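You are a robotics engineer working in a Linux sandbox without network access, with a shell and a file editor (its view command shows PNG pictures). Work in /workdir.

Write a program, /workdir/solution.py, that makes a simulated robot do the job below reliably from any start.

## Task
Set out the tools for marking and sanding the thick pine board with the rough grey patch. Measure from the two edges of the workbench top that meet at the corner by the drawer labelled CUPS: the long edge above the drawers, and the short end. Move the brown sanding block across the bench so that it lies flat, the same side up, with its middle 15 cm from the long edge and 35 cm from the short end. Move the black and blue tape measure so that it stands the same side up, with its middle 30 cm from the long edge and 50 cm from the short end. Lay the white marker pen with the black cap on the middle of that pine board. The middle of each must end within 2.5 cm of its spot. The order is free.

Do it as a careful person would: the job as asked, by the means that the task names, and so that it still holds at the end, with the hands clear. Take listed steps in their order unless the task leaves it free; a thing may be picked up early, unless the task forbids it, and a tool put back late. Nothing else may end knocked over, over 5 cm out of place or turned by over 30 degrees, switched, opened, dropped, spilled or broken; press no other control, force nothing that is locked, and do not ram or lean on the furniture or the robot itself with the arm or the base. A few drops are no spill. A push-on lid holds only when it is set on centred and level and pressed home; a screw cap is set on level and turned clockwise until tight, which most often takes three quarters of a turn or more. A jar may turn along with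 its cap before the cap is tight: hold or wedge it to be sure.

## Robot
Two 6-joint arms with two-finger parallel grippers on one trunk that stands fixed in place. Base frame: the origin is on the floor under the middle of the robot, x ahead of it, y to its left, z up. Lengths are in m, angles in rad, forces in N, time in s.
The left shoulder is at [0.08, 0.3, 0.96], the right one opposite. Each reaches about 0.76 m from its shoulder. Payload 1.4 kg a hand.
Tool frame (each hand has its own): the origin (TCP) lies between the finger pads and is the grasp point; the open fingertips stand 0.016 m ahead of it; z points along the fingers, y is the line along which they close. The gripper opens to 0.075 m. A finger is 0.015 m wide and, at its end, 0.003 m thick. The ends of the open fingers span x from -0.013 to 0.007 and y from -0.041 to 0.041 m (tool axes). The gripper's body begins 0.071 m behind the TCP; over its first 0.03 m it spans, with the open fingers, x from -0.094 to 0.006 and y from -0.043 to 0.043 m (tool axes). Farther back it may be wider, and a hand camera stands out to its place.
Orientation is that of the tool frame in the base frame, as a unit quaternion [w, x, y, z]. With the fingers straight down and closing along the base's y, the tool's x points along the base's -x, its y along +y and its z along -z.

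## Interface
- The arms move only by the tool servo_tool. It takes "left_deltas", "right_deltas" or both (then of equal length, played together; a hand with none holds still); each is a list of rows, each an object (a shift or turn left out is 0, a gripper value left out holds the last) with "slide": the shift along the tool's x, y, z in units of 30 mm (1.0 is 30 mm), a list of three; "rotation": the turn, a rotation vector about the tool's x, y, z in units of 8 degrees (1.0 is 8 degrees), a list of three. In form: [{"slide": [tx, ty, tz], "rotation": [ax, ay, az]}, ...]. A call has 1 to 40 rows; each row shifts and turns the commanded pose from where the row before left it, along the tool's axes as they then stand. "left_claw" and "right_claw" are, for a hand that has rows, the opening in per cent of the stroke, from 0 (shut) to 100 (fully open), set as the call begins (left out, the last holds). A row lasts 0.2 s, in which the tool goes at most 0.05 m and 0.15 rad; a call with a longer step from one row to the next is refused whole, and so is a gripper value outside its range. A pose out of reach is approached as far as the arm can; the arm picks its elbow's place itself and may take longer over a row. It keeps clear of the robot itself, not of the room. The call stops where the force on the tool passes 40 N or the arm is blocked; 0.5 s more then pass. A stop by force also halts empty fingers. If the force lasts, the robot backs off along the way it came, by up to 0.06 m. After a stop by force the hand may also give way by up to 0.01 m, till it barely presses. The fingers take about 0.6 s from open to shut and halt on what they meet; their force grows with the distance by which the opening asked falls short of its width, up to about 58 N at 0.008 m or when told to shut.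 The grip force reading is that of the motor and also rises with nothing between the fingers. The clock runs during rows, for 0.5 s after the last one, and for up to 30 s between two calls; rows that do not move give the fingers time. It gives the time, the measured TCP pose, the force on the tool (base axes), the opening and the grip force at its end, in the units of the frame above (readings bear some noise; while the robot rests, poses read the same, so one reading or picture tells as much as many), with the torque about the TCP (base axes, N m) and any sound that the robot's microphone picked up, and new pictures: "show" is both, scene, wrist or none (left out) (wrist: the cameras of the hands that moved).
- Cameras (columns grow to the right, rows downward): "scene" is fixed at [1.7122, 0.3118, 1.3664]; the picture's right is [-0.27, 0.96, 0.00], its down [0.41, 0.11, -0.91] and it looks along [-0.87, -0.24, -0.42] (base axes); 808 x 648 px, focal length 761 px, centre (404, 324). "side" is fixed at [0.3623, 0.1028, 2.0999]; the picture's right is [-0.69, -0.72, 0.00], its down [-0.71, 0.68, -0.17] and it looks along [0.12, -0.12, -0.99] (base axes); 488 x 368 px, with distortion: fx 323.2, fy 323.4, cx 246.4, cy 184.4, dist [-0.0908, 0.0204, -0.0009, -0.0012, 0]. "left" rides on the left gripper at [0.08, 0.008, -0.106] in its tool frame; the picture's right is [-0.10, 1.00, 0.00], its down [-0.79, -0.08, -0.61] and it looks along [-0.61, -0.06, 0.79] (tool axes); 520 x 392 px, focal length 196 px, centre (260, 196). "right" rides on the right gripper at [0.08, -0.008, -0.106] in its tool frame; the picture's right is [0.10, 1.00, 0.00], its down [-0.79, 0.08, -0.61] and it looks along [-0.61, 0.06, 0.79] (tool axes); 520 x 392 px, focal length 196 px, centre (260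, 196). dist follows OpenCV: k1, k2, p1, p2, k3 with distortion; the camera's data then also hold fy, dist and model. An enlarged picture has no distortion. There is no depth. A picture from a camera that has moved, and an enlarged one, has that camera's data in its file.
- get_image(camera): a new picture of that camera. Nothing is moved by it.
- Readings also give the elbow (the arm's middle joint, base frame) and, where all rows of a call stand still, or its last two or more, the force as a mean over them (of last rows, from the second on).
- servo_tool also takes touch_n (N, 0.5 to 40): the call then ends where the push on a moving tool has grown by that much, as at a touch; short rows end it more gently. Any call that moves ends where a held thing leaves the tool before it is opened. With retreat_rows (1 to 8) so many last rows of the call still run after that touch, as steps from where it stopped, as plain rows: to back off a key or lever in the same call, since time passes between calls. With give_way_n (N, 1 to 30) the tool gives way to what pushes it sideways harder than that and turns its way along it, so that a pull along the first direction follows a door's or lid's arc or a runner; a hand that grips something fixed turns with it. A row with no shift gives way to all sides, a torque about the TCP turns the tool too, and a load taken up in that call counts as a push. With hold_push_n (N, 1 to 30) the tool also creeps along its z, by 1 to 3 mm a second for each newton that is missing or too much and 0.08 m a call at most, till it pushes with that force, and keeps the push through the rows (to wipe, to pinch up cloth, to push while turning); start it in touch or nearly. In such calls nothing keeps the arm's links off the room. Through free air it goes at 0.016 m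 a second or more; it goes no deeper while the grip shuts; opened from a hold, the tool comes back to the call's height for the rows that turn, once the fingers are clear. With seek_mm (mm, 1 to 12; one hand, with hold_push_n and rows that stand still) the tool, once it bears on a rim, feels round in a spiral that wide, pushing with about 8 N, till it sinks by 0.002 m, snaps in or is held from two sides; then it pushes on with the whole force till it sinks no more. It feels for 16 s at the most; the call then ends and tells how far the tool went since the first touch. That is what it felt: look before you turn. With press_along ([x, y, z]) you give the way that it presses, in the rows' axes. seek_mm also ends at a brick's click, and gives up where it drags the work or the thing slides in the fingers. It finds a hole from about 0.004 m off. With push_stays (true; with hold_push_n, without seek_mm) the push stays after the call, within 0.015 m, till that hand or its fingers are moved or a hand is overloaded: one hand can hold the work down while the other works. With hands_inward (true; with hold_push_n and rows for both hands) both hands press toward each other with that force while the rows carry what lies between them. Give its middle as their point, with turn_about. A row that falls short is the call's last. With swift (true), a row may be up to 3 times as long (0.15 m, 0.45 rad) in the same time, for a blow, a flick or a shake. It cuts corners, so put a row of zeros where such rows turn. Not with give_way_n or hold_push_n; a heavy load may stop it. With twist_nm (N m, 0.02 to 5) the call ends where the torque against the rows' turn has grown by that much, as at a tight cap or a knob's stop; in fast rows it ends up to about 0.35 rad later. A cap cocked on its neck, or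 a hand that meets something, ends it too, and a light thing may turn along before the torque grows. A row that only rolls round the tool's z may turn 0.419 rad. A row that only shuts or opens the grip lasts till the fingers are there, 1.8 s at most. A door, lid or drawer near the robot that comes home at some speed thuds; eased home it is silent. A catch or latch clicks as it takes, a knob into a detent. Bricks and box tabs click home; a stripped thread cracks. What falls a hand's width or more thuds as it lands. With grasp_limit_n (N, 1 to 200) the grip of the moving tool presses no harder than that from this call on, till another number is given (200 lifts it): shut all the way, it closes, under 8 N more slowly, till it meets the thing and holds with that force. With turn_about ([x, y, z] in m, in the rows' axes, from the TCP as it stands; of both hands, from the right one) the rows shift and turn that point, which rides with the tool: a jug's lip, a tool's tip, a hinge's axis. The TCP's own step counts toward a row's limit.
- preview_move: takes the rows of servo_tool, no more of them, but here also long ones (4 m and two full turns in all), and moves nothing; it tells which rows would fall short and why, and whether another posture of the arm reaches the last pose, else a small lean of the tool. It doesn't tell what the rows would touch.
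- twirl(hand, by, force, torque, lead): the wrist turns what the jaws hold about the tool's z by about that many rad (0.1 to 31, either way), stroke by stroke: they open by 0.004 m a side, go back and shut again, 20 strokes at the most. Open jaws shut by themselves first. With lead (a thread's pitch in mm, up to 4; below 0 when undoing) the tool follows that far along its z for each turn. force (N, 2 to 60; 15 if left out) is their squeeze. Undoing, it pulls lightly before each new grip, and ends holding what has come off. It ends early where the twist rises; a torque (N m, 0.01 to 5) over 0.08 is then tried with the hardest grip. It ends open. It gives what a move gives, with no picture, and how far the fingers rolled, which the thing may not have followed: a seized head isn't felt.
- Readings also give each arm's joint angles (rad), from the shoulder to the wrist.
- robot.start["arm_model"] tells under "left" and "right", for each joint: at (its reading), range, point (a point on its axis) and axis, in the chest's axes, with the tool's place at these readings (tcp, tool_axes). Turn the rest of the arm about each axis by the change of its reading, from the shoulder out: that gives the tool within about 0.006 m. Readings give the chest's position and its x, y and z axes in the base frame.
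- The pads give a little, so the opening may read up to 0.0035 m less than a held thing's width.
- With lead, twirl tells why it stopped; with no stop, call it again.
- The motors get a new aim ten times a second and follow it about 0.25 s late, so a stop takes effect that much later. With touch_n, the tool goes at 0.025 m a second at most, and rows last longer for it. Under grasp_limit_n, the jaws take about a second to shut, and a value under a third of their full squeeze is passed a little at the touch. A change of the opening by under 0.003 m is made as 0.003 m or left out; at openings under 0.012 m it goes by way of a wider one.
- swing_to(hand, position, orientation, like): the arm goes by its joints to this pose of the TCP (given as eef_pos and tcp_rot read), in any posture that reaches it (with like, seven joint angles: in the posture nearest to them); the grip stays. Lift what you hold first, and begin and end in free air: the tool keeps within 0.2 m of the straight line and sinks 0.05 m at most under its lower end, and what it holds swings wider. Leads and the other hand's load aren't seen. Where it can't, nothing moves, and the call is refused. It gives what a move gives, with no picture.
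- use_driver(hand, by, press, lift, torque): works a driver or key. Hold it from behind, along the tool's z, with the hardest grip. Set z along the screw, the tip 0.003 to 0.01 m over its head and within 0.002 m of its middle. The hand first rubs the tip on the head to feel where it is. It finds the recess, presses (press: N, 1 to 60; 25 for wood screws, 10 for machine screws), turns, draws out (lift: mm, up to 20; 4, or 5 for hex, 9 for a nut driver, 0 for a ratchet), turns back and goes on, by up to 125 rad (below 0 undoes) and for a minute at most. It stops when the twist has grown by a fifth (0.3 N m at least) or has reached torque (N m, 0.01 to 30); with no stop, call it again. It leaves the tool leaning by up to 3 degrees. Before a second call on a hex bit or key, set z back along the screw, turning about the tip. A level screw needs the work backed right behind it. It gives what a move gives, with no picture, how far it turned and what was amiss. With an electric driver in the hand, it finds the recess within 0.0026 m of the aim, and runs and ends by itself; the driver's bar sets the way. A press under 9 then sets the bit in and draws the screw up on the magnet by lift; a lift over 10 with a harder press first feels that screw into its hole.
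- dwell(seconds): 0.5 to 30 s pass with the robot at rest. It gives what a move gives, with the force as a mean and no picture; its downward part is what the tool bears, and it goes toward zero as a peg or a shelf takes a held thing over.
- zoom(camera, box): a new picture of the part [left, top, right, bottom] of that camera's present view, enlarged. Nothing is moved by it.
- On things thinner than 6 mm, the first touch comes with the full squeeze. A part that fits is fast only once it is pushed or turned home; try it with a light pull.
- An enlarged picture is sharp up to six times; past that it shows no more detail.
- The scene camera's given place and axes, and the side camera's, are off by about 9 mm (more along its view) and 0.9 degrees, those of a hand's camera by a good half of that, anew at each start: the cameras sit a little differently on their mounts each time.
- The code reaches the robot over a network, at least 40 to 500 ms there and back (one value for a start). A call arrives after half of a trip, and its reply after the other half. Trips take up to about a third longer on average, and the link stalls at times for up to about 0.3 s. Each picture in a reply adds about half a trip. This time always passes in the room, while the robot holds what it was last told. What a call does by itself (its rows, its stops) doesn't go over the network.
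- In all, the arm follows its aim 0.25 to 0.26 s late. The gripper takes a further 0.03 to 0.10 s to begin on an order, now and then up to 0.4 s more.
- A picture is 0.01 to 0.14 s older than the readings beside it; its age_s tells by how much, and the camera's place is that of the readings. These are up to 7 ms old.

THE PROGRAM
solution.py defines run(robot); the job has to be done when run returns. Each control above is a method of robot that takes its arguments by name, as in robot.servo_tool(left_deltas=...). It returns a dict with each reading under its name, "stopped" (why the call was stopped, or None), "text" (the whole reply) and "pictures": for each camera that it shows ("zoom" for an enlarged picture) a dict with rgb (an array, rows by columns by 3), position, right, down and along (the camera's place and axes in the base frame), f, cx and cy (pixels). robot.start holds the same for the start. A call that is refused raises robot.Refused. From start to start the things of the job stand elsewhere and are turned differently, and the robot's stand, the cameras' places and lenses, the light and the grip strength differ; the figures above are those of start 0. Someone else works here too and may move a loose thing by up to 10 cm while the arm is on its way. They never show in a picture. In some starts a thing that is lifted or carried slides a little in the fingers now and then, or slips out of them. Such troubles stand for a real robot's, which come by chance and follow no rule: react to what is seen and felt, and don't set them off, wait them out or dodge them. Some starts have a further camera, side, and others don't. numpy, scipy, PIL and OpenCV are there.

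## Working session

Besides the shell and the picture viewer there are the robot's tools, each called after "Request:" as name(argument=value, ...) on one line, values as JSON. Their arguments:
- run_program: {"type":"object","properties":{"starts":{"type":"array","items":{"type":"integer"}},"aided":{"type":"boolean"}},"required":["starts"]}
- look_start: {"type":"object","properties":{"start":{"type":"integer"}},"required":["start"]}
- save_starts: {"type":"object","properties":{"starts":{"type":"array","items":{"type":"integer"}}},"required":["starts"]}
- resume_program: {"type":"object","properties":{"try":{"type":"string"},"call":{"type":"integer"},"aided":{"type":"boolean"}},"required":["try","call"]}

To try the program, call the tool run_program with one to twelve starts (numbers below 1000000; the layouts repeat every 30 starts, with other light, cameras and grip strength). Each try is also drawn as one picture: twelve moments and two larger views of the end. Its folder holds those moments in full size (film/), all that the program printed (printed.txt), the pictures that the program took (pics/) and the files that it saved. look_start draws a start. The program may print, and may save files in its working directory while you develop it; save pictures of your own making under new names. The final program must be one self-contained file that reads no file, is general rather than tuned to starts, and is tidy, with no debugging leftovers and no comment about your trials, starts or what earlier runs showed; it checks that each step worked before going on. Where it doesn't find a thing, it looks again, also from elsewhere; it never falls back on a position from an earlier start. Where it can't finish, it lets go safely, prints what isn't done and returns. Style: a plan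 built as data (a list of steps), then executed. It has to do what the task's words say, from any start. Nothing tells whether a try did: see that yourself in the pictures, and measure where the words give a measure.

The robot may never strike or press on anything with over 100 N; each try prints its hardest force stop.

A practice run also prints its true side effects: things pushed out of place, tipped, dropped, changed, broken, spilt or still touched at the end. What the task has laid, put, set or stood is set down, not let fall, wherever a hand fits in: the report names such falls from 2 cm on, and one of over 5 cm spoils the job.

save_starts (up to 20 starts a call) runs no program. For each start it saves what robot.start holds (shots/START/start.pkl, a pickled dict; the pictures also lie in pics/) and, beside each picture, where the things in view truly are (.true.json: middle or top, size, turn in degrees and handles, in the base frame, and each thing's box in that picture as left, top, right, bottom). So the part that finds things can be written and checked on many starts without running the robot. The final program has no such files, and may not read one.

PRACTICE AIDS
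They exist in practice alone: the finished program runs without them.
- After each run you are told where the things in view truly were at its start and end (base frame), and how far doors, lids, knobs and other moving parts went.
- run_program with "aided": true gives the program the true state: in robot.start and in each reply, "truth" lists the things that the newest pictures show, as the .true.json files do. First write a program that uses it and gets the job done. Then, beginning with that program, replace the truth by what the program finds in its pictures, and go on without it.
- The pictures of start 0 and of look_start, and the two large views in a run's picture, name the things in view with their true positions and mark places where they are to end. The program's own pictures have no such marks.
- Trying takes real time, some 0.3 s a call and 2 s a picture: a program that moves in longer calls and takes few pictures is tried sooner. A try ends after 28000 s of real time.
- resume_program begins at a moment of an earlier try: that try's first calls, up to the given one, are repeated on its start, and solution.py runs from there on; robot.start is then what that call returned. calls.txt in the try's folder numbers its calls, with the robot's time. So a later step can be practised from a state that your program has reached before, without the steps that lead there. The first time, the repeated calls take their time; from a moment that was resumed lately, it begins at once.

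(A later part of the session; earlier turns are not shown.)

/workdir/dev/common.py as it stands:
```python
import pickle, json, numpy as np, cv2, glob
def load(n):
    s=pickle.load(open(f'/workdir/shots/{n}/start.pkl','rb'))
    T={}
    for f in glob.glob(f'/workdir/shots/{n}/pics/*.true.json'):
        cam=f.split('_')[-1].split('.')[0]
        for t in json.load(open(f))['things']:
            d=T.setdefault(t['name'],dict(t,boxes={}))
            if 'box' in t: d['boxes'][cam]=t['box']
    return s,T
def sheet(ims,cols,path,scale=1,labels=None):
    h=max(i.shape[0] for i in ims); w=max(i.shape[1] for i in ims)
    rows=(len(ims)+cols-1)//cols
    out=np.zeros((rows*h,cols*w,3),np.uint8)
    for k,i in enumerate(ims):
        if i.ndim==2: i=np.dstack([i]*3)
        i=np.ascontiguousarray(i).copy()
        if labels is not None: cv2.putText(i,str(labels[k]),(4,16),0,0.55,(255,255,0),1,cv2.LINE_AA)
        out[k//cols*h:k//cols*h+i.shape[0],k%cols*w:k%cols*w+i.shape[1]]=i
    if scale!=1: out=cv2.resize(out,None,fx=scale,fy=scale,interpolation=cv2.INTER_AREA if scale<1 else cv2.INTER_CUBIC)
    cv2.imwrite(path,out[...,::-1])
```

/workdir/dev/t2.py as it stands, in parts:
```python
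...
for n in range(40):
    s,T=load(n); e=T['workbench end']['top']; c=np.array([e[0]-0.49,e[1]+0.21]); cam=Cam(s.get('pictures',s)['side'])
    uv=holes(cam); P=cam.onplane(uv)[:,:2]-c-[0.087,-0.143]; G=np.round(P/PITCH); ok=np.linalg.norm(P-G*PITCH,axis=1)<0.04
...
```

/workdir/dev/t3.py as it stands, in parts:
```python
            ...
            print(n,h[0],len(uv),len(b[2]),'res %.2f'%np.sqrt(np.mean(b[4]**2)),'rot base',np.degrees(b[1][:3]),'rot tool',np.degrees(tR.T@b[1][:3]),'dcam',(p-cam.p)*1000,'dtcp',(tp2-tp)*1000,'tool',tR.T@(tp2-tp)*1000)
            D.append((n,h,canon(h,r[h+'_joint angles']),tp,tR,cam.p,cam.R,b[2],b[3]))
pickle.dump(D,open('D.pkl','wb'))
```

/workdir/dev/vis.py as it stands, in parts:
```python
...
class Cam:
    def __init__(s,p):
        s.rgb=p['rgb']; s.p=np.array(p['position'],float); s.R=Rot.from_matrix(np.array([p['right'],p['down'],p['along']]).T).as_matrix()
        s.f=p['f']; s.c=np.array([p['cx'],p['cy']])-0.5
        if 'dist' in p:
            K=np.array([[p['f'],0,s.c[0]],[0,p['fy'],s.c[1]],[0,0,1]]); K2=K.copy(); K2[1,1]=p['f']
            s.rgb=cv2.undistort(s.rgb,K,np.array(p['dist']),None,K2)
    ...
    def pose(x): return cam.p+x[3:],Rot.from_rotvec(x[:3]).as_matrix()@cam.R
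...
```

View /workdir/view/a.png

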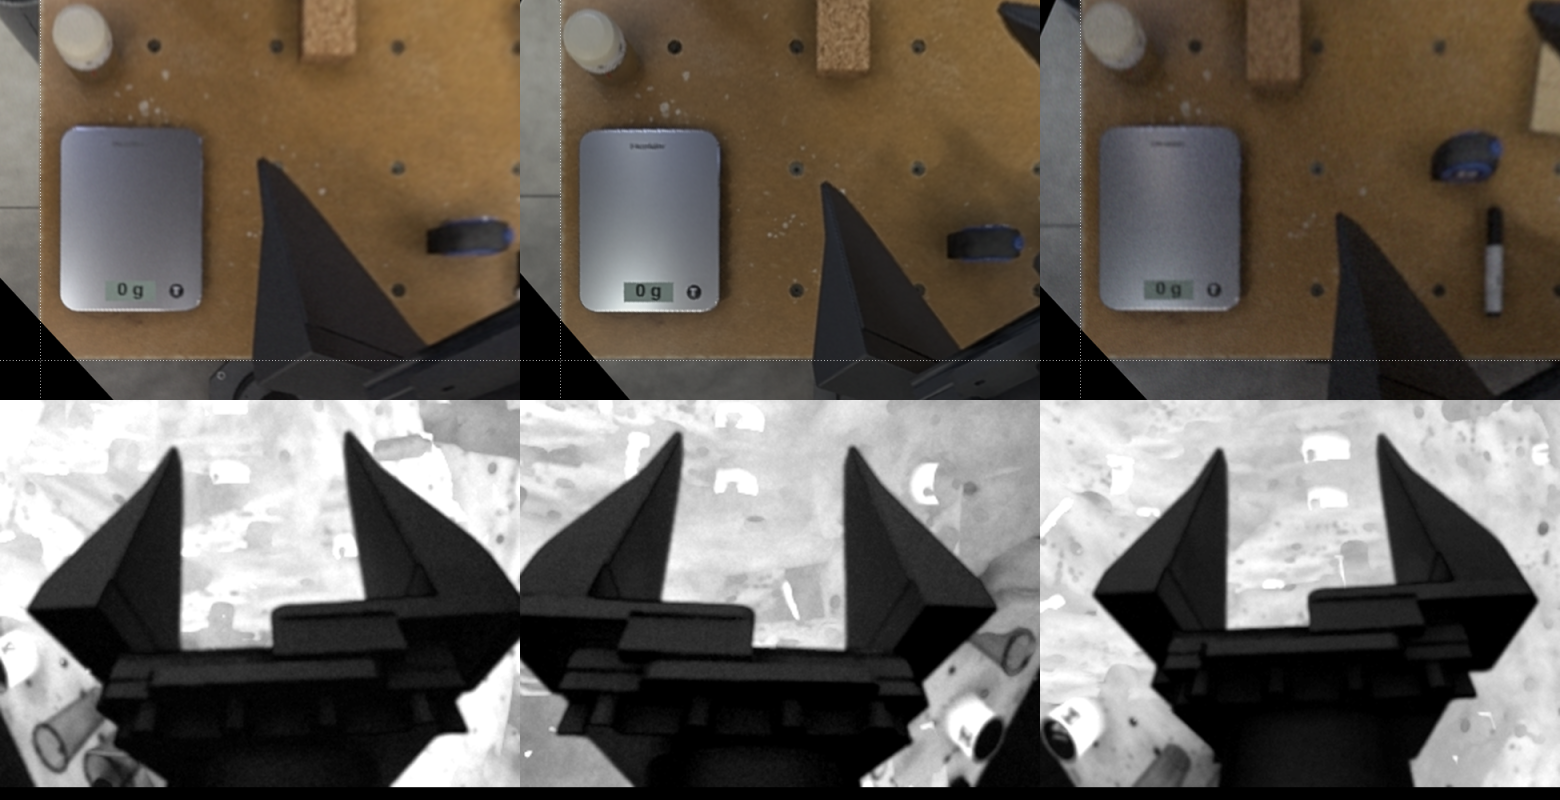

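```bash
cd /workdir/dev; mkdir -p src; cat > src/10_kin.py <<'E'
import itertools
from dataclasses import dataclass, field, replace

import cv2
import numpy as np
from scipy import ndimage
from scipy.optimize import least_squares
from scipy.spatial.transform import Rotation

# ----------------------------------------------------------------------------------------------
# The arms. Joints are counted alike for both: swivel, shoulder, elbow, pitch, yaw, roll.
# ----------------------------------------------------------------------------------------------
HANDS = ("left", "right")
SIDE = {"left": 1.0, "right": -1.0}
ARM_BASE = {hand: np.array([0.06, 0.3 * SIDE[hand], 0.96]) for hand in HANDS}
SHOULDER, UPPER_ARM, FOREARM, FOREARM_BEND, WRIST = 0.02, 0.264, 0.25224, 0.24017, 0.074
WRIST_TO_TCP = np.array([0.044, 0.0, 0.1663])
JOINT_MIN = np.array([-2.58, -1.535, 0.035, -1.535, -1.535, -2.059])
JOINT_MAX = np.array([2.58, 2.059, 3.054, 1.535, 1.535, 2.059])
FINGERS_DOWN = np.diag([-1.0, 1.0, -1.0])
STROKE = 0.075
UP = np.array([0.0, 0.0, 1.0])


def turn(axis, angle):
    """Rotation matrices about x, y or z (axis 0, 1 or 2) for an angle or an array of angles."""
    angle = np.asarray(angle, float)
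    i, j = (axis + 1) % 3, (axis + 2) % 3
    matrix = np.zeros(angle.shape + (3, 3))
    matrix[..., axis, axis] = 1.0
    matrix[..., i, i] = matrix[..., j, j] = np.cos(angle)
    matrix[..., j, i] = np.sin(angle)
    matrix[..., i, j] = -np.sin(angle)
    return matrix


def small_turn(vector):
    return Rotation.from_rotvec(vector.reshape(-1, 3)).as_matrix().reshape(vector.shape + (3,))


def apply(matrix, vector):
    return np.einsum("...ij,...j->...i", matrix, vector)


def transposed(matrix):
    return np.swapaxes(matrix, -1, -2)


def wrap(angle, period=2 * np.pi):
    return (angle + period / 2) % period - period / 2


def tool_axes(heading, lean, roll=0.0):
    """Fingers down, leaning by `lean` toward `heading`, then rolled about their own line."""
    return turn(2, heading) @ turn(1, -np.asarray(lean)) @ turn(2, roll) @ FINGERS_DOWN


def forward(q):
    """Place and axes of the tool, from the arm's base."""
    upper, fore, wrist = np.moveaxis(np.cumsum(q[..., 1:4], -1), -1, 0)
    fore = fore - FOREARM_BEND
    out = SHOULDER + UPPER_ARM * np.sin(upper) + FOREARM * np.sin(fore) + WRIST * np.sin(wrist)
    up = UPPER_ARM * np.cos(upper) + FOREARM * np.cos(fore) + WRIST * np.cos(wrist)
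    axes = turn(2, q[..., 0]) @ turn(1, wrist - np.pi) @ turn(0, q[..., 4]) @ turn(2, q[..., 5])
    axes = axes @ FINGERS_DOWN
    centre = np.stack([out * np.cos(q[..., 0]), out * np.sin(q[..., 0]), up], -1)
    return centre + axes @ WRIST_TO_TCP, axes


def inverse(place, axes):
    """Joint angles for a tool pose, and how far (m) the arm could still stretch there."""
    centre = place - axes @ WRIST_TO_TCP
    swivel = np.arctan2(centre[..., 1], centre[..., 0])
    local = turn(2, -swivel) @ axes @ FINGERS_DOWN
    wrist = np.pi + np.arctan2(local[..., 0, 2], local[..., 2, 2])
    out = np.hypot(centre[..., 0], centre[..., 1]) - SHOULDER - WRIST * np.sin(wrist)
    up = centre[..., 2] - WRIST * np.cos(wrist)
    span = np.hypot(out, up)
    bend = np.arccos(np.clip((span**2 - UPPER_ARM**2 - FOREARM**2) / (2 * UPPER_ARM * FOREARM), -1, 1))
    upper = np.arctan2(out, up) - np.arctan2(FOREARM * np.sin(bend), UPPER_ARM + FOREARM * np.cos(bend))
    elbow = bend + FOREARM_BEND
    q = np.stack([swivel, upper, elbow, wrist - upper - elbow,
                  np.arcsin(np.clip(-local[..., 1, 2], -1, 1)),
                  np.arctan2(local[..., 1, 0], local[..., 1, 1])], -1)
    return q, UPPER_ARM + FOREARM - span


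def gravity_load(q):
    """Relative torque of the arm's weight on each joint."""
    upper, fore, wrist = np.moveaxis(np.cumsum(q[..., 1:4], -1), -1, 0)
    pitch = np.sin(wrist) * np.cos(q[..., 4])
    elbow = np.sin(fore - FOREARM_BEND) + 0.25 * pitch
    none = np.zeros_like(pitch)
    return np.stack([none, np.sin(upper) + 0.7 * elbow, elbow, pitch,
                     np.sin(q[..., 4]) * np.cos(wrist), none], -1)


def read_joints(reply, hand):
    a, side = reply[hand + "_joint angles"], SIDE[hand]
    return np.array([-side * a[0], a[1], a[3], a[4], side * (a[5] - np.pi / 2), side * a[6]])


def straight(start, end, step=0.01, angle=0.05):
    """Poses along the straight way between two tool poses, both included."""
    spin = Rotation.from_matrix(start[1].T @ end[1]).as_rotvec()
    count = max(np.linalg.norm(end[0] - start[0]) / step, np.linalg.norm(spin) / angle, 1)
    share = np.linspace(0, 1, int(np.ceil(count)) + 1)[:, None]
    return start[0] + share * (end[0] - start[0]), start[1] @ small_turn(share * spin)

E
cat > src/20_cal.py <<'E'

# ----------------------------------------------------------------------------------------------
# Pictures and calibration. Everything is reckoned in the bench frame: its origin is one of the
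# dog holes in the top, x runs away from the long edge, y toward the CUPS end and z up.
# ----------------------------------------------------------------------------------------------
BENCH_HEIGHT = 0.9
HOLE_PITCH = 0.1524
# The two fingertips and the outer corners of the open fingers' roots, in the tool frame.
FINGER_MARKS = np.array([[-0.002, -0.039, 0.016], [-0.002, 0.039, 0.016],
                         [0.006, -0.066, -0.064], [0.006, 0.066, -0.064]])


@dataclass
class Shot:
    """A picture with its lens and the camera's pose in the bench frame."""
    camera: str
    rgb: np.ndarray
    f: float
    centre: np.ndarray
    joints: np.ndarray = None
    place: np.ndarray = None
    axes: np.ndarray = None
    hidden: np.ndarray = None

    def pixels(self, points):
        return self.project((points - self.place) @ self.axes)

    def project(self, local):
        return local[..., :2] / np.maximum(local[..., 2:], 1e-3) * self.f + self.centre

    def rays(self, pixels):
        flat = (pixels - self.centre) / self.f
        return np.concatenate([flat, np.ones(flat.shape[:-1] + (1,))], -1)

    def on_bench(self, pixels):
        return meet_bench(self.place, self.rays(pixels) @ self.axes.T)


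def meet_bench(place, rays):
    return (place - rays * place[..., 2:] / np.minimum(rays[..., 2:], -1e-3))[..., :2]


def find_holes(shot):
    """Pixels of the small, round, dark spots that wood surrounds."""
    image = cv2.GaussianBlur(shot.rgb, (0, 0), 0.7).astype(np.float32)
    red = image[..., 0]
    span = int(np.clip(0.04 * shot.f / max(shot.place[2], 0.05), 7, 61)) | 1
    wood = cv2.morphologyEx(red, cv2.MORPH_CLOSE, np.ones((span, span), np.uint8))
    count, labels, boxes, _ = cv2.connectedComponentsWithStats(np.uint8(red + 4 < 0.66 * (wood + 4)))
    holes = []
    for label in range(1, count):
        x, y, width, height, area = boxes[label]
        inside = 4 <= x <= red.shape[1] - width - 4 and 4 <= y <= red.shape[0] - height - 4
        if area < 5 or not inside or max(width, height) > 1.2 * span:
            continue
        window = np.s_[y - 4:y + height + 4, x - 4:x + width + 4]
        spot = np.uint8(labels[window] == label)
        cv2.fillConvexPoly(spot, cv2.convexHull(cv2.findNonZero(spot)), 1)
        rim = image[window][cv2.dilate(spot, np.ones((7, 7))) > cv2.dilate(spot, np.ones((3, 3)))]
        level = np.median(rim[:, 0])
        if (area < 0.6 * spot.sum() or np.percentile(rim[:, 0], 10) < 0.7 * level
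                or np.median(rim[:, 0] - rim[:, 2]) < 0.08 * level):
            continue
        pixels = np.argwhere(spot)[:, ::-1] + [x - 4.0, y - 4.0]
        ray = shot.axes @ shot.rays(pixels.mean(0))
        short, long = 4 * np.sqrt(np.abs(np.linalg.eigvalsh(np.cov(shot.on_bench(pixels).T))))
        if ray[2] < -0.17 * np.linalg.norm(ray) and 0.009 < short < 0.03 and long < min(0.045, 2.5 * short):
            holes.append(pixels.mean(0))
    return np.array(holes).reshape(-1, 2)


class Calibration:
    """A Kalman filter over the robot's stand and the errors of its joints and camera mounts.

    It is fed with the dog holes and the fingers that the pictures show, and tells where a tool
    or a camera truly is in the bench frame.
    """

    def __init__(self, start):
        degree = np.pi / 180
        priors = {"stand": ([0, 0, -BENCH_HEIGHT, 0], [0.03, 0.03, 0.004, 3 * degree])}
        self.mounts = {}
        for camera, picture in start["pictures"].items():
            place = np.array(picture["position"], float)
            axes = np.array([picture["right"], picture["down"], picture["along"]]).T
            axes = Rotation.from_matrix(axes).as_matrix()
            if camera in HANDS:
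                tcp, tool = forward(read_joints(start, camera))
                place, axes = tool.T @ (place - ARM_BASE[camera] - tcp), tool.T @ axes
                priors[camera, "mount"] = np.zeros(6), [0.005] * 3 + [0.5 * degree] * 3
                priors[camera, "base"] = np.zeros(5), [0.015, 0.008, 0.008, 0.4 * degree, 0.7 * degree]
                priors[camera, "zero"] = np.zeros(6), np.array([0.8, 1, 1.5, 3, 3, 3]) * degree
                priors[camera, "sag"] = (np.array([0, 0.4, 0.7, 0.5, 0.3, 0]) * degree,
                                         np.array([0.01, 0.5, 0.9, 0.8, 0.6, 0.01]) * degree)
                priors[camera, "play"] = np.zeros(6), np.array([0.12, 0.12, 0.12, 0.25, 0.25, 0.25]) * degree
            else:
                priors[camera, "mount"] = np.zeros(6), [0.012] * 3 + [0.8 * degree] * 3
            self.mounts[camera] = place, axes
        ends = np.cumsum([len(mean) for mean, _ in priors.values()])
        self.at = {key: slice(end - len(priors[key][0]), end) for key, end in zip(priors, ends)}
        self.state = np.concatenate([mean for mean, _ in priors.values()])
        self.prior_spread = np.concatenate([spread for _, spread in priors.values()])
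        self.covariance = np.diag(self.prior_spread**2)
        self.last_joints = {}
        self.anchored = False
        self.random = np.random.default_rng(0)

    def _stand(self, state):
        stand = state[..., self.at["stand"]]
        return stand[..., :3], turn(2, stand[..., 3])

    def _base(self, hand, state):
        place, axes = self._stand(state)
        error = state[..., self.at[hand, "base"]]
        return (place + apply(axes, ARM_BASE[hand] + error[..., :3]),
                axes @ turn(0, error[..., 3]) @ turn(1, error[..., 4]))

    def _joint_error(self, hand, q, state):
        zero, play, sag = (state[..., self.at[hand, part]] for part in ("zero", "play", "sag"))
        return zero + play + sag * gravity_load(q)

    def _mount(self, camera, state):
        error = state[..., self.at[camera, "mount"]]
        place, axes = self.mounts[camera]
        return place + error[..., :3], small_turn(error[..., 3:]) @ axes

    def base(self, hand):
        return self._base(hand, self.state)[0]

    def mount(self, camera):
        return self._mount(camera, self.state)

    def tool(self, hand, q, state=None):
        """The true pose of the tool at joint readings q."""
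        state = self.state if state is None else state
        base, base_axes = self._base(hand, state)
        place, axes = forward(q + self._joint_error(hand, q, state))
        return base + apply(base_axes, place), base_axes @ axes

    def joints(self, hand, place, axes):
        """The joint readings that give a true pose, and the reach (m) left in hand there."""
        base, base_axes = self._base(hand, self.state)
        true, stretch = inverse((place - base) @ base_axes, base_axes.T @ axes)
        q = true - self._joint_error(hand, true, self.state)
        bend = np.maximum(q[..., 2] - FOREARM_BEND, 0)
        stretch = np.minimum(stretch, (UPPER_ARM + FOREARM) * (1 - np.cos(bend / 2)))
        swing = np.minimum(q - JOINT_MIN, JOINT_MAX - q).min(-1)
        return q, np.minimum(stretch, 0.12 * swing)

    def camera(self, shot, state=None):
        state = self.state if state is None else state
        carrier = self.tool(shot.camera, shot.joints, state) if shot.camera in HANDS else self._stand(state)
        place, axes = self._mount(shot.camera, state)
        return carrier[0] + apply(carrier[1], place), carrier[1] @ axes

    def _update(self, predict, seen, noise, guess):
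        """Iterated, outlier-proof update. Gives the state, its covariance, the misfits and a cost."""
        state, step = guess, 1e-5
        for _ in range(5):
            trials = predict(np.vstack([state, state + step * np.eye(len(state))]))
            slope = (trials[1:] - trials[0]).reshape(len(state), -1).T / step
            misfit = seen - trials[0]
            spread = np.repeat(noise**2 + np.sum(misfit**2, -1) / 8, 2)
            total = slope @ self.covariance @ slope.T + np.diag(spread)
            gain = np.linalg.solve(total, slope @ self.covariance).T
            state = self.state + gain @ (misfit.ravel() + slope @ (state - self.state))
        change = state - self.state
        return (state, self.covariance - gain @ total @ gain.T,
                np.linalg.norm(seen - predict(state[None])[0], axis=-1),
                change @ np.linalg.solve(self.covariance, change))

    def _loosen(self, hand, q):
        """What is known of the play in the joints fades as the arm moves on."""
        keep = np.exp(-np.linalg.norm(q - self.last_joints.get(hand, q)) / 0.6)
        self.last_joints[hand] = q
        play = self.at[hand, "play"]
        self.state[play] *= keep
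        self.covariance[play] *= keep
        self.covariance[:, play] *= keep
        self.covariance[play, play] += np.diag((1 - keep**2) * self.prior_spread[play]**2)

    def register(self, shot):
        """Learn from the holes in a picture and set its pose. Gives the number of holes that fit."""
        if shot.camera in HANDS:
            self._loosen(shot.camera, shot.joints)
        shot.place, shot.axes = self.camera(shot)
        holes = find_holes(shot)
        if len(holes) < (2 if self.anchored else 6):
            return 0
        draws = self.random.normal(size=(3000, len(self.state))) @ np.linalg.cholesky(self.covariance).T
        trials = self.state + np.vstack([0 * draws[0], draws])

        def spots(states):
            place, axes = self.camera(shot, states)
            return meet_bench(place[..., None, :], shot.rays(holes) @ transposed(axes))

        found = spots(trials)
        if not self.anchored:
            phase = np.angle(np.exp(2j * np.pi * found / HOLE_PITCH).sum(1)) * HOLE_PITCH / (2 * np.pi)
            trials[:, :2] -= phase
            found -= phase[:, None]
        scores = np.exp(-np.sum(wrap(found, HOLE_PITCH)**2, -1) / (2 * 0.015**2)).sum(1)
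        results = []
        for guess in trials[np.argsort(-scores)[:4]]:
            if not self.anchored:
                self.state[:2] = guess[:2]
            for tolerance in (0.03, 0.012):
                found = spots(guess)
                near = np.linalg.norm(wrap(found, HOLE_PITCH), axis=-1) < tolerance
                if near.sum() < 2:
                    break
                grid = np.c_[np.round(found[near] / HOLE_PITCH) * HOLE_PITCH, np.zeros(near.sum())]

                def predict(states):
                    place, axes = self.camera(shot, states)
                    return shot.project((grid - place[:, None]) @ axes)

                guess, covariance, misfit, cost = self._update(predict, holes[near], 0.6, guess)
            else:
                fitting = int(np.sum(misfit < 2.0))
                results.append((6 * fitting - cost, fitting, guess, covariance))
        merit, fitting, state, covariance = max(results, key=lambda result: result[0], default=(0, 0, 0, 0))
        if merit <= 0 or fitting < max(2 if self.anchored else 6, len(holes) / 3):
            return 0
        self.state, self.covariance, self.anchored = state, covariance, True
        shot.place, shot.axes = self.camera(shot)
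        return fitting

    def register_fingers(self, shot, marks, seen):
        """Learn a hand camera's mount from the pixels at which it shows marks on the fingers."""
        def predict(states):
            place, axes = self._mount(shot.camera, states)
            return shot.project((marks - place[:, None]) @ axes)

        state, covariance, misfit, cost = self._update(predict, seen, 1.0, self.state)
        if misfit.max() > 3.0 or cost > 40:
            return False
        self.state, self.covariance = state, covariance
        return True

E
cat > t6.py <<'E'
exec(open('src/10_kin.py').read()+open('src/20_cal.py').read())
from common import *
import time
np.set_printoptions(precision=1,suppress=True,linewidth=190)
def marks(shots,guess):
    st=np.array([cv2.GaussianBlur(s.rgb,(0,0),0.7) for s in shots]).astype(float)
    w=(st[...,0]-st[...,2]).max(0); m=(w<0.4*np.median(w[150:200,220:300])).astype(np.uint8)
    n,lab=cv2.connectedComponents(m); m=lab==lab[350,260]; pts=np.argwhere(m)[:,::-1].astype(float)
    out=[]
    for g,d,r in zip(guess,([0,-1],[0,-1],[-1,0],[1,0]),(25,25,50,50)):
        p=pts[np.linalg.norm(pts-g,axis=1)<r]; s=p@d; q=p[s>=s.max()-1].mean(0); out.append(q+np.array(d)*(s.max()+0.5-q@d))
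    return np.array(out)
M=[]
for n in (16,7,11):
    L=pickle.load(open(f'../runs/005_start{n}/log.pkl','rb')); cal=Calibration(L[0][1]); S={'left':[],'right':[]}
    order=[x for x in L if x[0][0] in HANDS and x[0][1]=='look']; order=[order[9]]+order[:9]+order[10:]
    o=[];t0=time.time()
    for t,r in order:
        h=t[0]; p=r['pictures'][h]; s=Shot(h,p['rgb'],p['f'],np.array([p['cx'],p['cy']])-0.5,read_joints(r,h)); S[h].append(s)
        a=cal.tool(h,s.joints)[0]; k=cal.register(s); o.append((k,round(float(np.linalg.norm(cal.tool(h,s.joints)[0]-a)*1000),1)))
    print(n,time.time()-t0,o)
    for h in HANDS:
        pl,ax=cal.mounts[h]; g=S[h][0].project((FINGER_MARKS-pl)@ax); m=marks(S[h],g); print(h,(m-g).ravel()); M.append((pl,ax,m))
s=S['left'][0]
def res(x):
    F=np.array([[x[0],-0.039,x[1]],[x[0],0.039,x[1]],[x[2],-x[3],x[4]],[x[2],x[3],x[4]]]); o=[]
    for i,(pl,ax,m) in enumerate(M):
        e=x[5+6*i:11+6*i]; o+=[(s.project((F-pl-e[:3])@small_turn(e[3:])@ax)-m).ravel()/0.7,e[:3]/0.005,e[3:]/0.009]
    return np.concatenate(o)
r=least_squares(res,np.r_[-0.002,0.016,0.006,0.066,-0.064,np.zeros(6*len(M))],x_scale=0.01); print(r.x[:5]*1000,r.cost); print(r.x[5:].reshape(-1,6)*[1000,1000,1000,57,57,57])
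E
python3 t6.py
```

```text
16 1.2216060161590576 [(6, 107.3), (5, 3.6), (6, 1.8), (10, 1.2), (6, 1.5), (4, 3.6), (8, 7.8), (13, 7.1), (6, 1.1), (12, 1.1), (5, 1.0), (8, 6.8), (5, 2.5), (9, 2.7), (10, 1.2), (7, 1.9), (10, 3.3), (6, 0.8), (14, 1.0), (8, 0.4), (13, 1.1), (9, 0.7)]
left [ 0.7 -7.6  6.8 -8.2 17.7 -5.5  8.  17.3]
right [ -9.3  -7.2  -3.7  -6.7 -10.7  19.4 -22.4  -6.6]
7 1.4475655555725098 [(15, 78.0), (5, 4.5), (12, 1.7), (11, 1.9), (10, 3.3), (7, 5.4), (9, 3.2), (18, 1.0), (20, 0.7), (15, 1.2), (5, 0.8), (10, 8.4), (9, 2.3), (7, 3.3), (11, 5.2), (9, 1.5), (10, 0.7), (9, 0.8), (14, 3.3), (13, 1.0), (16, 1.4), (9, 1.2)]
left [  3.4  -6.4   1.2  -6.7  32.5 -15.3 -19.    6.4]
right [ -1.7  -5.3   3.   -5.7   3.9  19.2 -13.2  -3.2]
11 1.3309531211853027 [(6, 65.9), (5, 17.6), (7, 6.9), (9, 3.7), (5, 6.0), (3, 1.0), (6, 5.5), (12, 3.0), (13, 9.2), (8, 3.4), (5, 1.8), (8, 59.7), (9, 7.4), (8, 2.0), (7, 8.5), (7, 4.3), (10, 2.0), (14, 0.9), (15, 2.5), (9, 1.8), (13, 2.0), (7, 1.9)]
left [ -6.2  -9.2   2.7 -10.8   2.6  -5.4   2.8  15.6]
right [ -1.6  -4.3  -2.9  -5.7  20.1   5.2 -33.1 -15.4]
[  4.3  14.6 -34.4  93.  -43.1] 221.5777611296127
[[-3.5  3.6  3.8  3.4  0.2 -0.1]
 [-2.9 -3.1  3.2 -4.   0.3 -0.1]
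 [ 7.5  4.6 -7.1  3.2 -0.7 -0.6]
 [-1.  -5.4  3.6 -3.   0.1  0.7]
 [-7.7  5.1  4.8  2.7  0.6 -0.8]
 [ 7.6 -3.8 -8.3 -2.9 -0.4  0.7]]
```

```bash
cd /workdir/dev; python3 - <<'E'
s=open('t6.py').read()
s=s.replace("    print(n,time.time()-t0,o)","    T=load(n)[1]; e=T['workbench end']['top']; c=np.array([e[0]-0.49,e[1]+0.21]); print(n,'stand',wrap(cal.state[:2]+c+[0.087,-0.143],HOLE_PITCH)*1000,cal.state[2]*1000,np.degrees(cal.state[3]),[cal.state[cal.at[h,'base']]*1000 for h in HANDS]);print([np.degrees(cal.state[cal.at[h,'zero']]) for h in HANDS])")
s=s[:s.index("def res(x)")]+'''
def res(x):
    F=np.array([[x[0],-0.039,x[1]],[x[0],0.039,x[1]],x[2:5],x[5:8]]); o=[(x[:8]-x0)/[0.002,0.001,0.01,0.01,0.01,0.01,0.01,0.01]]
    for i,(pl,ax,m) in enumerate(M):
        e=x[8+6*i:14+6*i]; o+=[(s.project((F-pl-e[:3])@small_turn(e[3:])@ax)-m).ravel()/0.7,e[:3]/0.005,e[3:]/0.009]
    return np.concatenate(o)
x0=np.r_[0.002,0.015,0.006,-0.066,-0.064,0.006,0.066,-0.064]
r=least_squares(res,np.r_[x0,np.zeros(6*len(M))],x_scale=0.01); print(r.x[:8]*1000,r.cost); print(r.x[8:].reshape(-1,6)*[1000,1000,1000,57,57,57]); print(r.fun[8:].reshape(-1,14)[:,:8])
'''
open('t6.py','w').write(s)
E
python3 t6.py
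```

```text
16 stand [-5.2  1.5] -900.2394972807815 0.3985887634218376 [array([-9. ,  1.8, -1.2,  4.1, -3.7]), array([  1.9,  -0.9,   0.3,  -0.5, -16.4])]
[array([ 0.4,  0. , -1.4, -4.1, -1.4,  4.5]), array([-0.6,  0.1, -0. , -1.4,  1.3,  0.8])]
left [ 0.7 -7.6  6.8 -8.2 17.7 -5.5  8.  17.3]
right [ -9.3  -7.2  -3.7  -6.7 -10.7  19.4 -22.4  -6.6]
7 stand [5.9 1.5] -900.6273763750114 -0.42655362628850546 [array([ 3.6,  1.8, -2.4,  0.4, -6.9]), array([ -5.1,  -2. ,  -0.1,  -2.2, -15.9])]
[array([ 0.1, -0.1, -0.1,  1.9,  0.7, -0. ]), array([ 0.1, -0.3,  0.4, -1.6,  1.5, -1.8])]
left [  3.4  -6.4   1.2  -6.7  32.5 -15.3 -19.    6.4]
right [ -1.7  -5.3   3.   -5.7   3.9  19.2 -13.2  -3.2]
11 stand [-18.7   0.4] -901.897956488169 -1.7421185620375115 [array([ 18.3,   5.1,  -6.7, -12.8,   5.5]), array([ 39.3,   1.6,  -0.9,  -4. , -15.1])]
[array([ 0.4, -2.5, -2.7,  2.8,  3. ,  2.2]), array([ 1.1,  0.6, -0.4,  2.3,  2.5,  0.3])]
left [ -6.2  -9.2   2.7 -10.8   2.6  -5.4   2.8  15.6]
right [ -1.6  -4.3  -2.9  -5.7  20.1   5.2 -33.1 -15.4]
[  4.6  14.6 -28.7 -88.9 -46.  -28.6  88.2 -46.2] 245.36850729080444
[[-3.2  4.1  3.9  3.5  0.1  0.3]
 [-2.4 -3.3  3.2 -4.   0.3 -0.2]
 [ 7.4  5.1 -6.6  3.3 -0.7 -0.2]
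 [-0.6 -5.8  3.6 -3.1 -0.   0.6]
 [-7.3  5.8  4.9  2.9  0.5 -0.4]
 [ 7.4 -3.9 -8.2 -3.  -0.3  0.6]]
[[ 0.3 -2.   2.1  2.1 -0.9  2.4 -1.  -2.2]
 [-2.   2.4 -0.2 -2.8  1.  -2.3  0.7  3. ]
 [ 1.6 -2.2  0.1  3.3 -1.6  2.3  0.1 -3. ]
 [-1.   2.6  0.6 -1.8  0.1 -2.3  0.2  1.8]
 [-0.5 -3.5  0.7  2.3  0.4  2.6 -0.5 -1.5]
 [ 1.1  1.  -2.7 -2.6  0.2 -1.6  1.   3.1]]
```

```bash
cd /workdir/dev; python3 - <<'E'
s=open('t6.py').read()
s=s.replace("e=x[8+6*i:14+6*i]; o+=[(s.project((F-pl","e=x[8+6*i:14+6*i]; G=F if i%2==0 else (F*[1,-1,1])[[1,0,3,2]]; o+=[(s.project((G-pl")
s=s.replace("[0.002,0.001,0.01,0.01,0.01,0.01,0.01,0.01]","[0.002,0.001,0.01,0.003,0.01,0.01,0.003,0.01]")
s=s.replace("        a=cal.tool(h,s.joints)[0]; k=cal.register(s);","        a=cal.tool(h,s.joints)[0]; k=cal.register(s)\n        if n==11 and len(S[h])<3: print(k,len(find_holes(s)),cal.state[:4]*[1000,1000,1000,57])\n        ")
s=s.replace("\n         o.append","\n        o.append")
open('t6.py','w').write(s)
E
python3 t6.py | tail -22
```

```text
right [ -1.7  -5.3   3.   -5.7   3.9  19.2 -13.2  -3.2]
6 10 [   0.2   61.2 -901.4    0.9]
5 5 [  -4.    74.5 -900.9   -3.9]
8 11 [ -12.6   45.1 -900.    -2.4]
9 11 [  -9.2   40.6 -900.9   -2.1]
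11 stand [-18.7   0.4] -901.897956488169 -1.7421185620375115 [array([ 18.3,   5.1,  -6.7, -12.8,   5.5]), array([ 39.3,   1.6,  -0.9,  -4. , -15.1])]
[array([ 0.4, -2.5, -2.7,  2.8,  3. ,  2.2]), array([ 1.1,  0.6, -0.4,  2.3,  2.5,  0.3])]
left [ -6.2  -9.2   2.7 -10.8   2.6  -5.4   2.8  15.6]
right [ -1.6  -4.3  -2.9  -5.7  20.1   5.2 -33.1 -15.4]
[  3.3  15.    1.6 -63.9 -58.7  -0.9  63.5 -66.2] 11.418734827956294
[[-3.3 -3.4  2.8  0.1 -0.1  0. ]
 [-2.5  4.3  2.3 -0.5  0.1  0. ]
 [ 4.3 -1.3 -5.6  0.3 -0.4  0.1]
 [-1.4  0.7  2.4  0.1 -0.   0.2]
 [-6.6  0.2  3.8 -0.2  0.1  0.1]
 [ 3.9  2.1 -6.9  0.   0.2  0.2]]
[[ 0.1  0.3  0.5 -0.  -0.2  0.  -0.2 -0.1]
 [-0.5  0.3  0.  -0.3  0.2 -0.3  0.1  0.4]
 [-0.2  0.1  0.3  0.7 -0.2 -0.   0.1 -0.4]
 [-0.4 -0.5  0.1  0.7  0.1  0.   0.1 -0.2]
 [-0.2 -0.3 -1.1  0.1  0.4 -0.2  0.3  0.3]
 [ 1.  -1.1 -0.7  0.4 -0.1  0.5 -0.  -0. ]]
```

```bash
cd /workdir/dev; python3 - <<'E'
s=open('src/20_cal.py').read()
a=s.index("def find_holes"); b=s.index("class Calibration")
s=s[:a]+'''def find_holes(shot):
    """Pixels of the dark spots of a dog hole's size that wood surrounds on all sides."""
    cell = 0.0025
    reach = min(4.5 * shot.place[2], 0.8) if shot.camera in HANDS else 0.7
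    middle = shot.place[:2] if shot.camera in HANDS else shot.on_bench(shot.centre)
    offsets = np.arange(-reach, reach, cell)
    points = np.stack(np.meshgrid(middle[0] + offsets, middle[1] + offsets, [0.0], indexing="ij"), -1)[:, :, 0]
    top, seen = shot.sample(cv2.GaussianBlur(shot.rgb, (0, 0), 0.6).astype(np.float32), points)
    away = np.linalg.norm(points - shot.place, axis=-1)
    seen &= (shot.place[2] > 0.2 * away) & (away**2 < 0.012 * shot.f * shot.place[2])
    top = cv2.GaussianBlur(top * seen[..., None], (0, 0), 0.003 / cell)
    red = top[..., 0] + 3
    angles = np.arange(12) * np.pi / 6
    shifts = np.round(0.02 / cell * np.c_[np.cos(angles), np.sin(angles)]).astype(int)
    rim = np.array([np.roll(red, shift, (0, 1)) for shift in shifts])
    rim_blue = np.mean([np.roll(top[..., 2], shift, (0, 1)) for shift in shifts], 0)
    core = cv2.GaussianBlur(red, (0, 0), 0.003 / cell)
    hole = (core < 0.84 * rim.min(0)) & (rim.min(0) > 0.72 * rim.mean(0)) & (rim_blue < 0.9 * rim.mean(0))
    hole &= (core == cv2.erode(core, np.ones((7, 7)))) & (top[..., 2] > 0.5 * top[..., 0])
    holes = []
    for i, j in np.argwhere(hole[8:-8, 8:-8]) + 8:
        window = np.s_[i - 7:i + 8, j - 7:j + 8]
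        depth = rim[:, i, j].mean() - core[i, j]
        weight = np.clip((rim[:, i, j].mean() - red[window]) / depth - 0.35, 0, 0.35)
        holes.append(np.tensordot(weight, points[window], 2) / weight.sum())
    return shot.pixels(np.reshape(holes, (-1, 3)))


'''+s[b:]
s=s.replace('''    def on_bench(self''','''    def sample(self, image, points):
        """An image's values at a table of points, and whether each is in view."""
        pixels = np.clip(self.pixels(points), -9, 9999).astype(np.float32)
        seen = cv2.remap(np.uint8(~self.hidden), pixels, None, cv2.INTER_NEAREST) > 0
        return cv2.remap(image, pixels, None, cv2.INTER_LINEAR, borderMode=cv2.BORDER_REPLICATE), seen

    def on_bench(self''')
s=s.replace('''FINGER_MARKS = np.array([[-0.002, -0.039, 0.016], [-0.002, 0.039, 0.016],
                         [0.006, -0.066, -0.064], [0.006, 0.066, -0.064]])''','''FINGER_MARKS = np.array([[0.003, -0.039, 0.015], [0.003, 0.039, 0.015],
                         [0.0016, -0.064, -0.0587], [-0.001, 0.0635, -0.066]])''')
open('src/20_cal.py','w').write(s)
E
cat > t7.py <<'E'
exec(open('src/10_kin.py').read()+open('src/20_cal.py').read())
from common import *
import time
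np.set_printoptions(precision=1,suppress=True,linewidth=190)
ims=[]
for n in (16,7,11):
    L=pickle.load(open(f'../runs/005_start{n}/log.pkl','rb')); cal=Calibration(L[0][1])
    order=[x for x in L if x[0][0] in HANDS and x[0][1]=='look']; order=[order[9]]+order[:9]+order[10:]
    o=[];t0=time.time()
    for i,(t,r) in enumerate(order):
        h=t[0]; p=r['pictures'][h]; s=Shot(h,p['rgb'],p['f'],np.array([p['cx'],p['cy']])-0.5,read_joints(r,h),hidden=np.zeros(p['rgb'].shape[:2],bool))
        a=cal.tool(h,s.joints)[0]; k=cal.register(s); H=find_holes(s); o.append(f'{k}/{len(H)}:{np.linalg.norm(cal.tool(h,s.joints)[0]-a)*1000:.1f}')
        if n==11 and i in (0,1,4,5,8,9):
            im=s.rgb.copy(); ims.append(im)
            for u in H: cv2.circle(im,tuple(np.round(u).astype(int).tolist()),7,(0,255,0))
    print(n,time.time()-t0,*o)
    T=load(n)[1]; e=T['workbench end']['top']; c=np.array([e[0]-0.49,e[1]+0.21]); print(n,'stand',wrap(cal.state[:2]+c+[0.087,-0.143],HOLE_PITCH)*1000,cal.state[2]*1000,np.degrees(cal.state[3]),[cal.state[cal.at[h,'base']]*1000 for h in HANDS])
    for cam in ('scene',):
        p=L[0][1]['pictures'][cam]; s=Shot(cam,p['rgb'],p['f'],np.array([p['cx'],p['cy']])-0.5,hidden=np.zeros(p['rgb'].shape[:2],bool)); print(cam,cal.register(s),len(find_holes(s)))
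sheet(ims,3,'../view/a.png')
E
python3 t7.py
```

```text
16 5.665298700332642 0/9:76.7 0/4:0.0 6/7:72.6 10/10:2.3 5/4:3.4 3/4:5.9 9/10:8.2 12/13:8.4 6/8:1.3 13/13:0.5 4/3:2.4 7/8:10.2 4/4:3.9 8/8:2.2 10/10:2.9 6/7:1.0 9/10:3.0 7/8:1.3 11/14:1.4 11/12:0.4 20/20:1.2 7/8:1.2
16 stand [-7.2  0.1] -900.1314520834352 0.39209230530183564 [array([-6.2,  1.4, -2.1,  2.2, -3.3]), array([  4.7,   0.5,   1.5,  -2.6, -13.2])]
scene 20 25
7 5.612651109695435 16/19:77.8 4/5:6.2 9/10:1.9 12/14:2.0 10/10:3.6 6/6:4.8 10/12:3.0 15/20:0.9 17/19:0.8 16/15:1.3 4/4:1.0 8/10:5.2 8/9:3.8 6/8:3.3 9/10:4.0 7/8:1.2 9/9:1.5 7/9:0.4 13/14:2.3 14/14:0.8 18/17:1.1 10/10:0.9
7 stand [4.2 1.7] -900.5483403479467 -0.459818881724717 [array([ 5.8,  2.1, -2.9,  0.2, -7.7]), array([ -3.1,  -2.6,   0.7,  -1.3, -17.5])]
scene 21 28
11 4.5401647090911865 9/11:42.4 4/4:5.1 6/8:2.2 7/9:1.2 4/5:2.7 4/4:1.1 5/8:0.6 13/15:1.9 14/16:1.1 9/9:1.1 4/5:0.4 6/9:12.1 8/10:4.6 9/11:4.9 7/8:6.1 5/5:3.1 10/10:2.0 11/14:0.4 14/16:2.1 13/11:2.3 14/15:1.8 7/10:1.8
11 stand [8.  0.5] -900.8700893142627 -0.45374233274460357 [array([-6.9,  0.4, -0.1, -1. , -7.5]), array([  8.2,  -0.9,  -3.4,  -4.8, -15.9])]
scene 6 7
```

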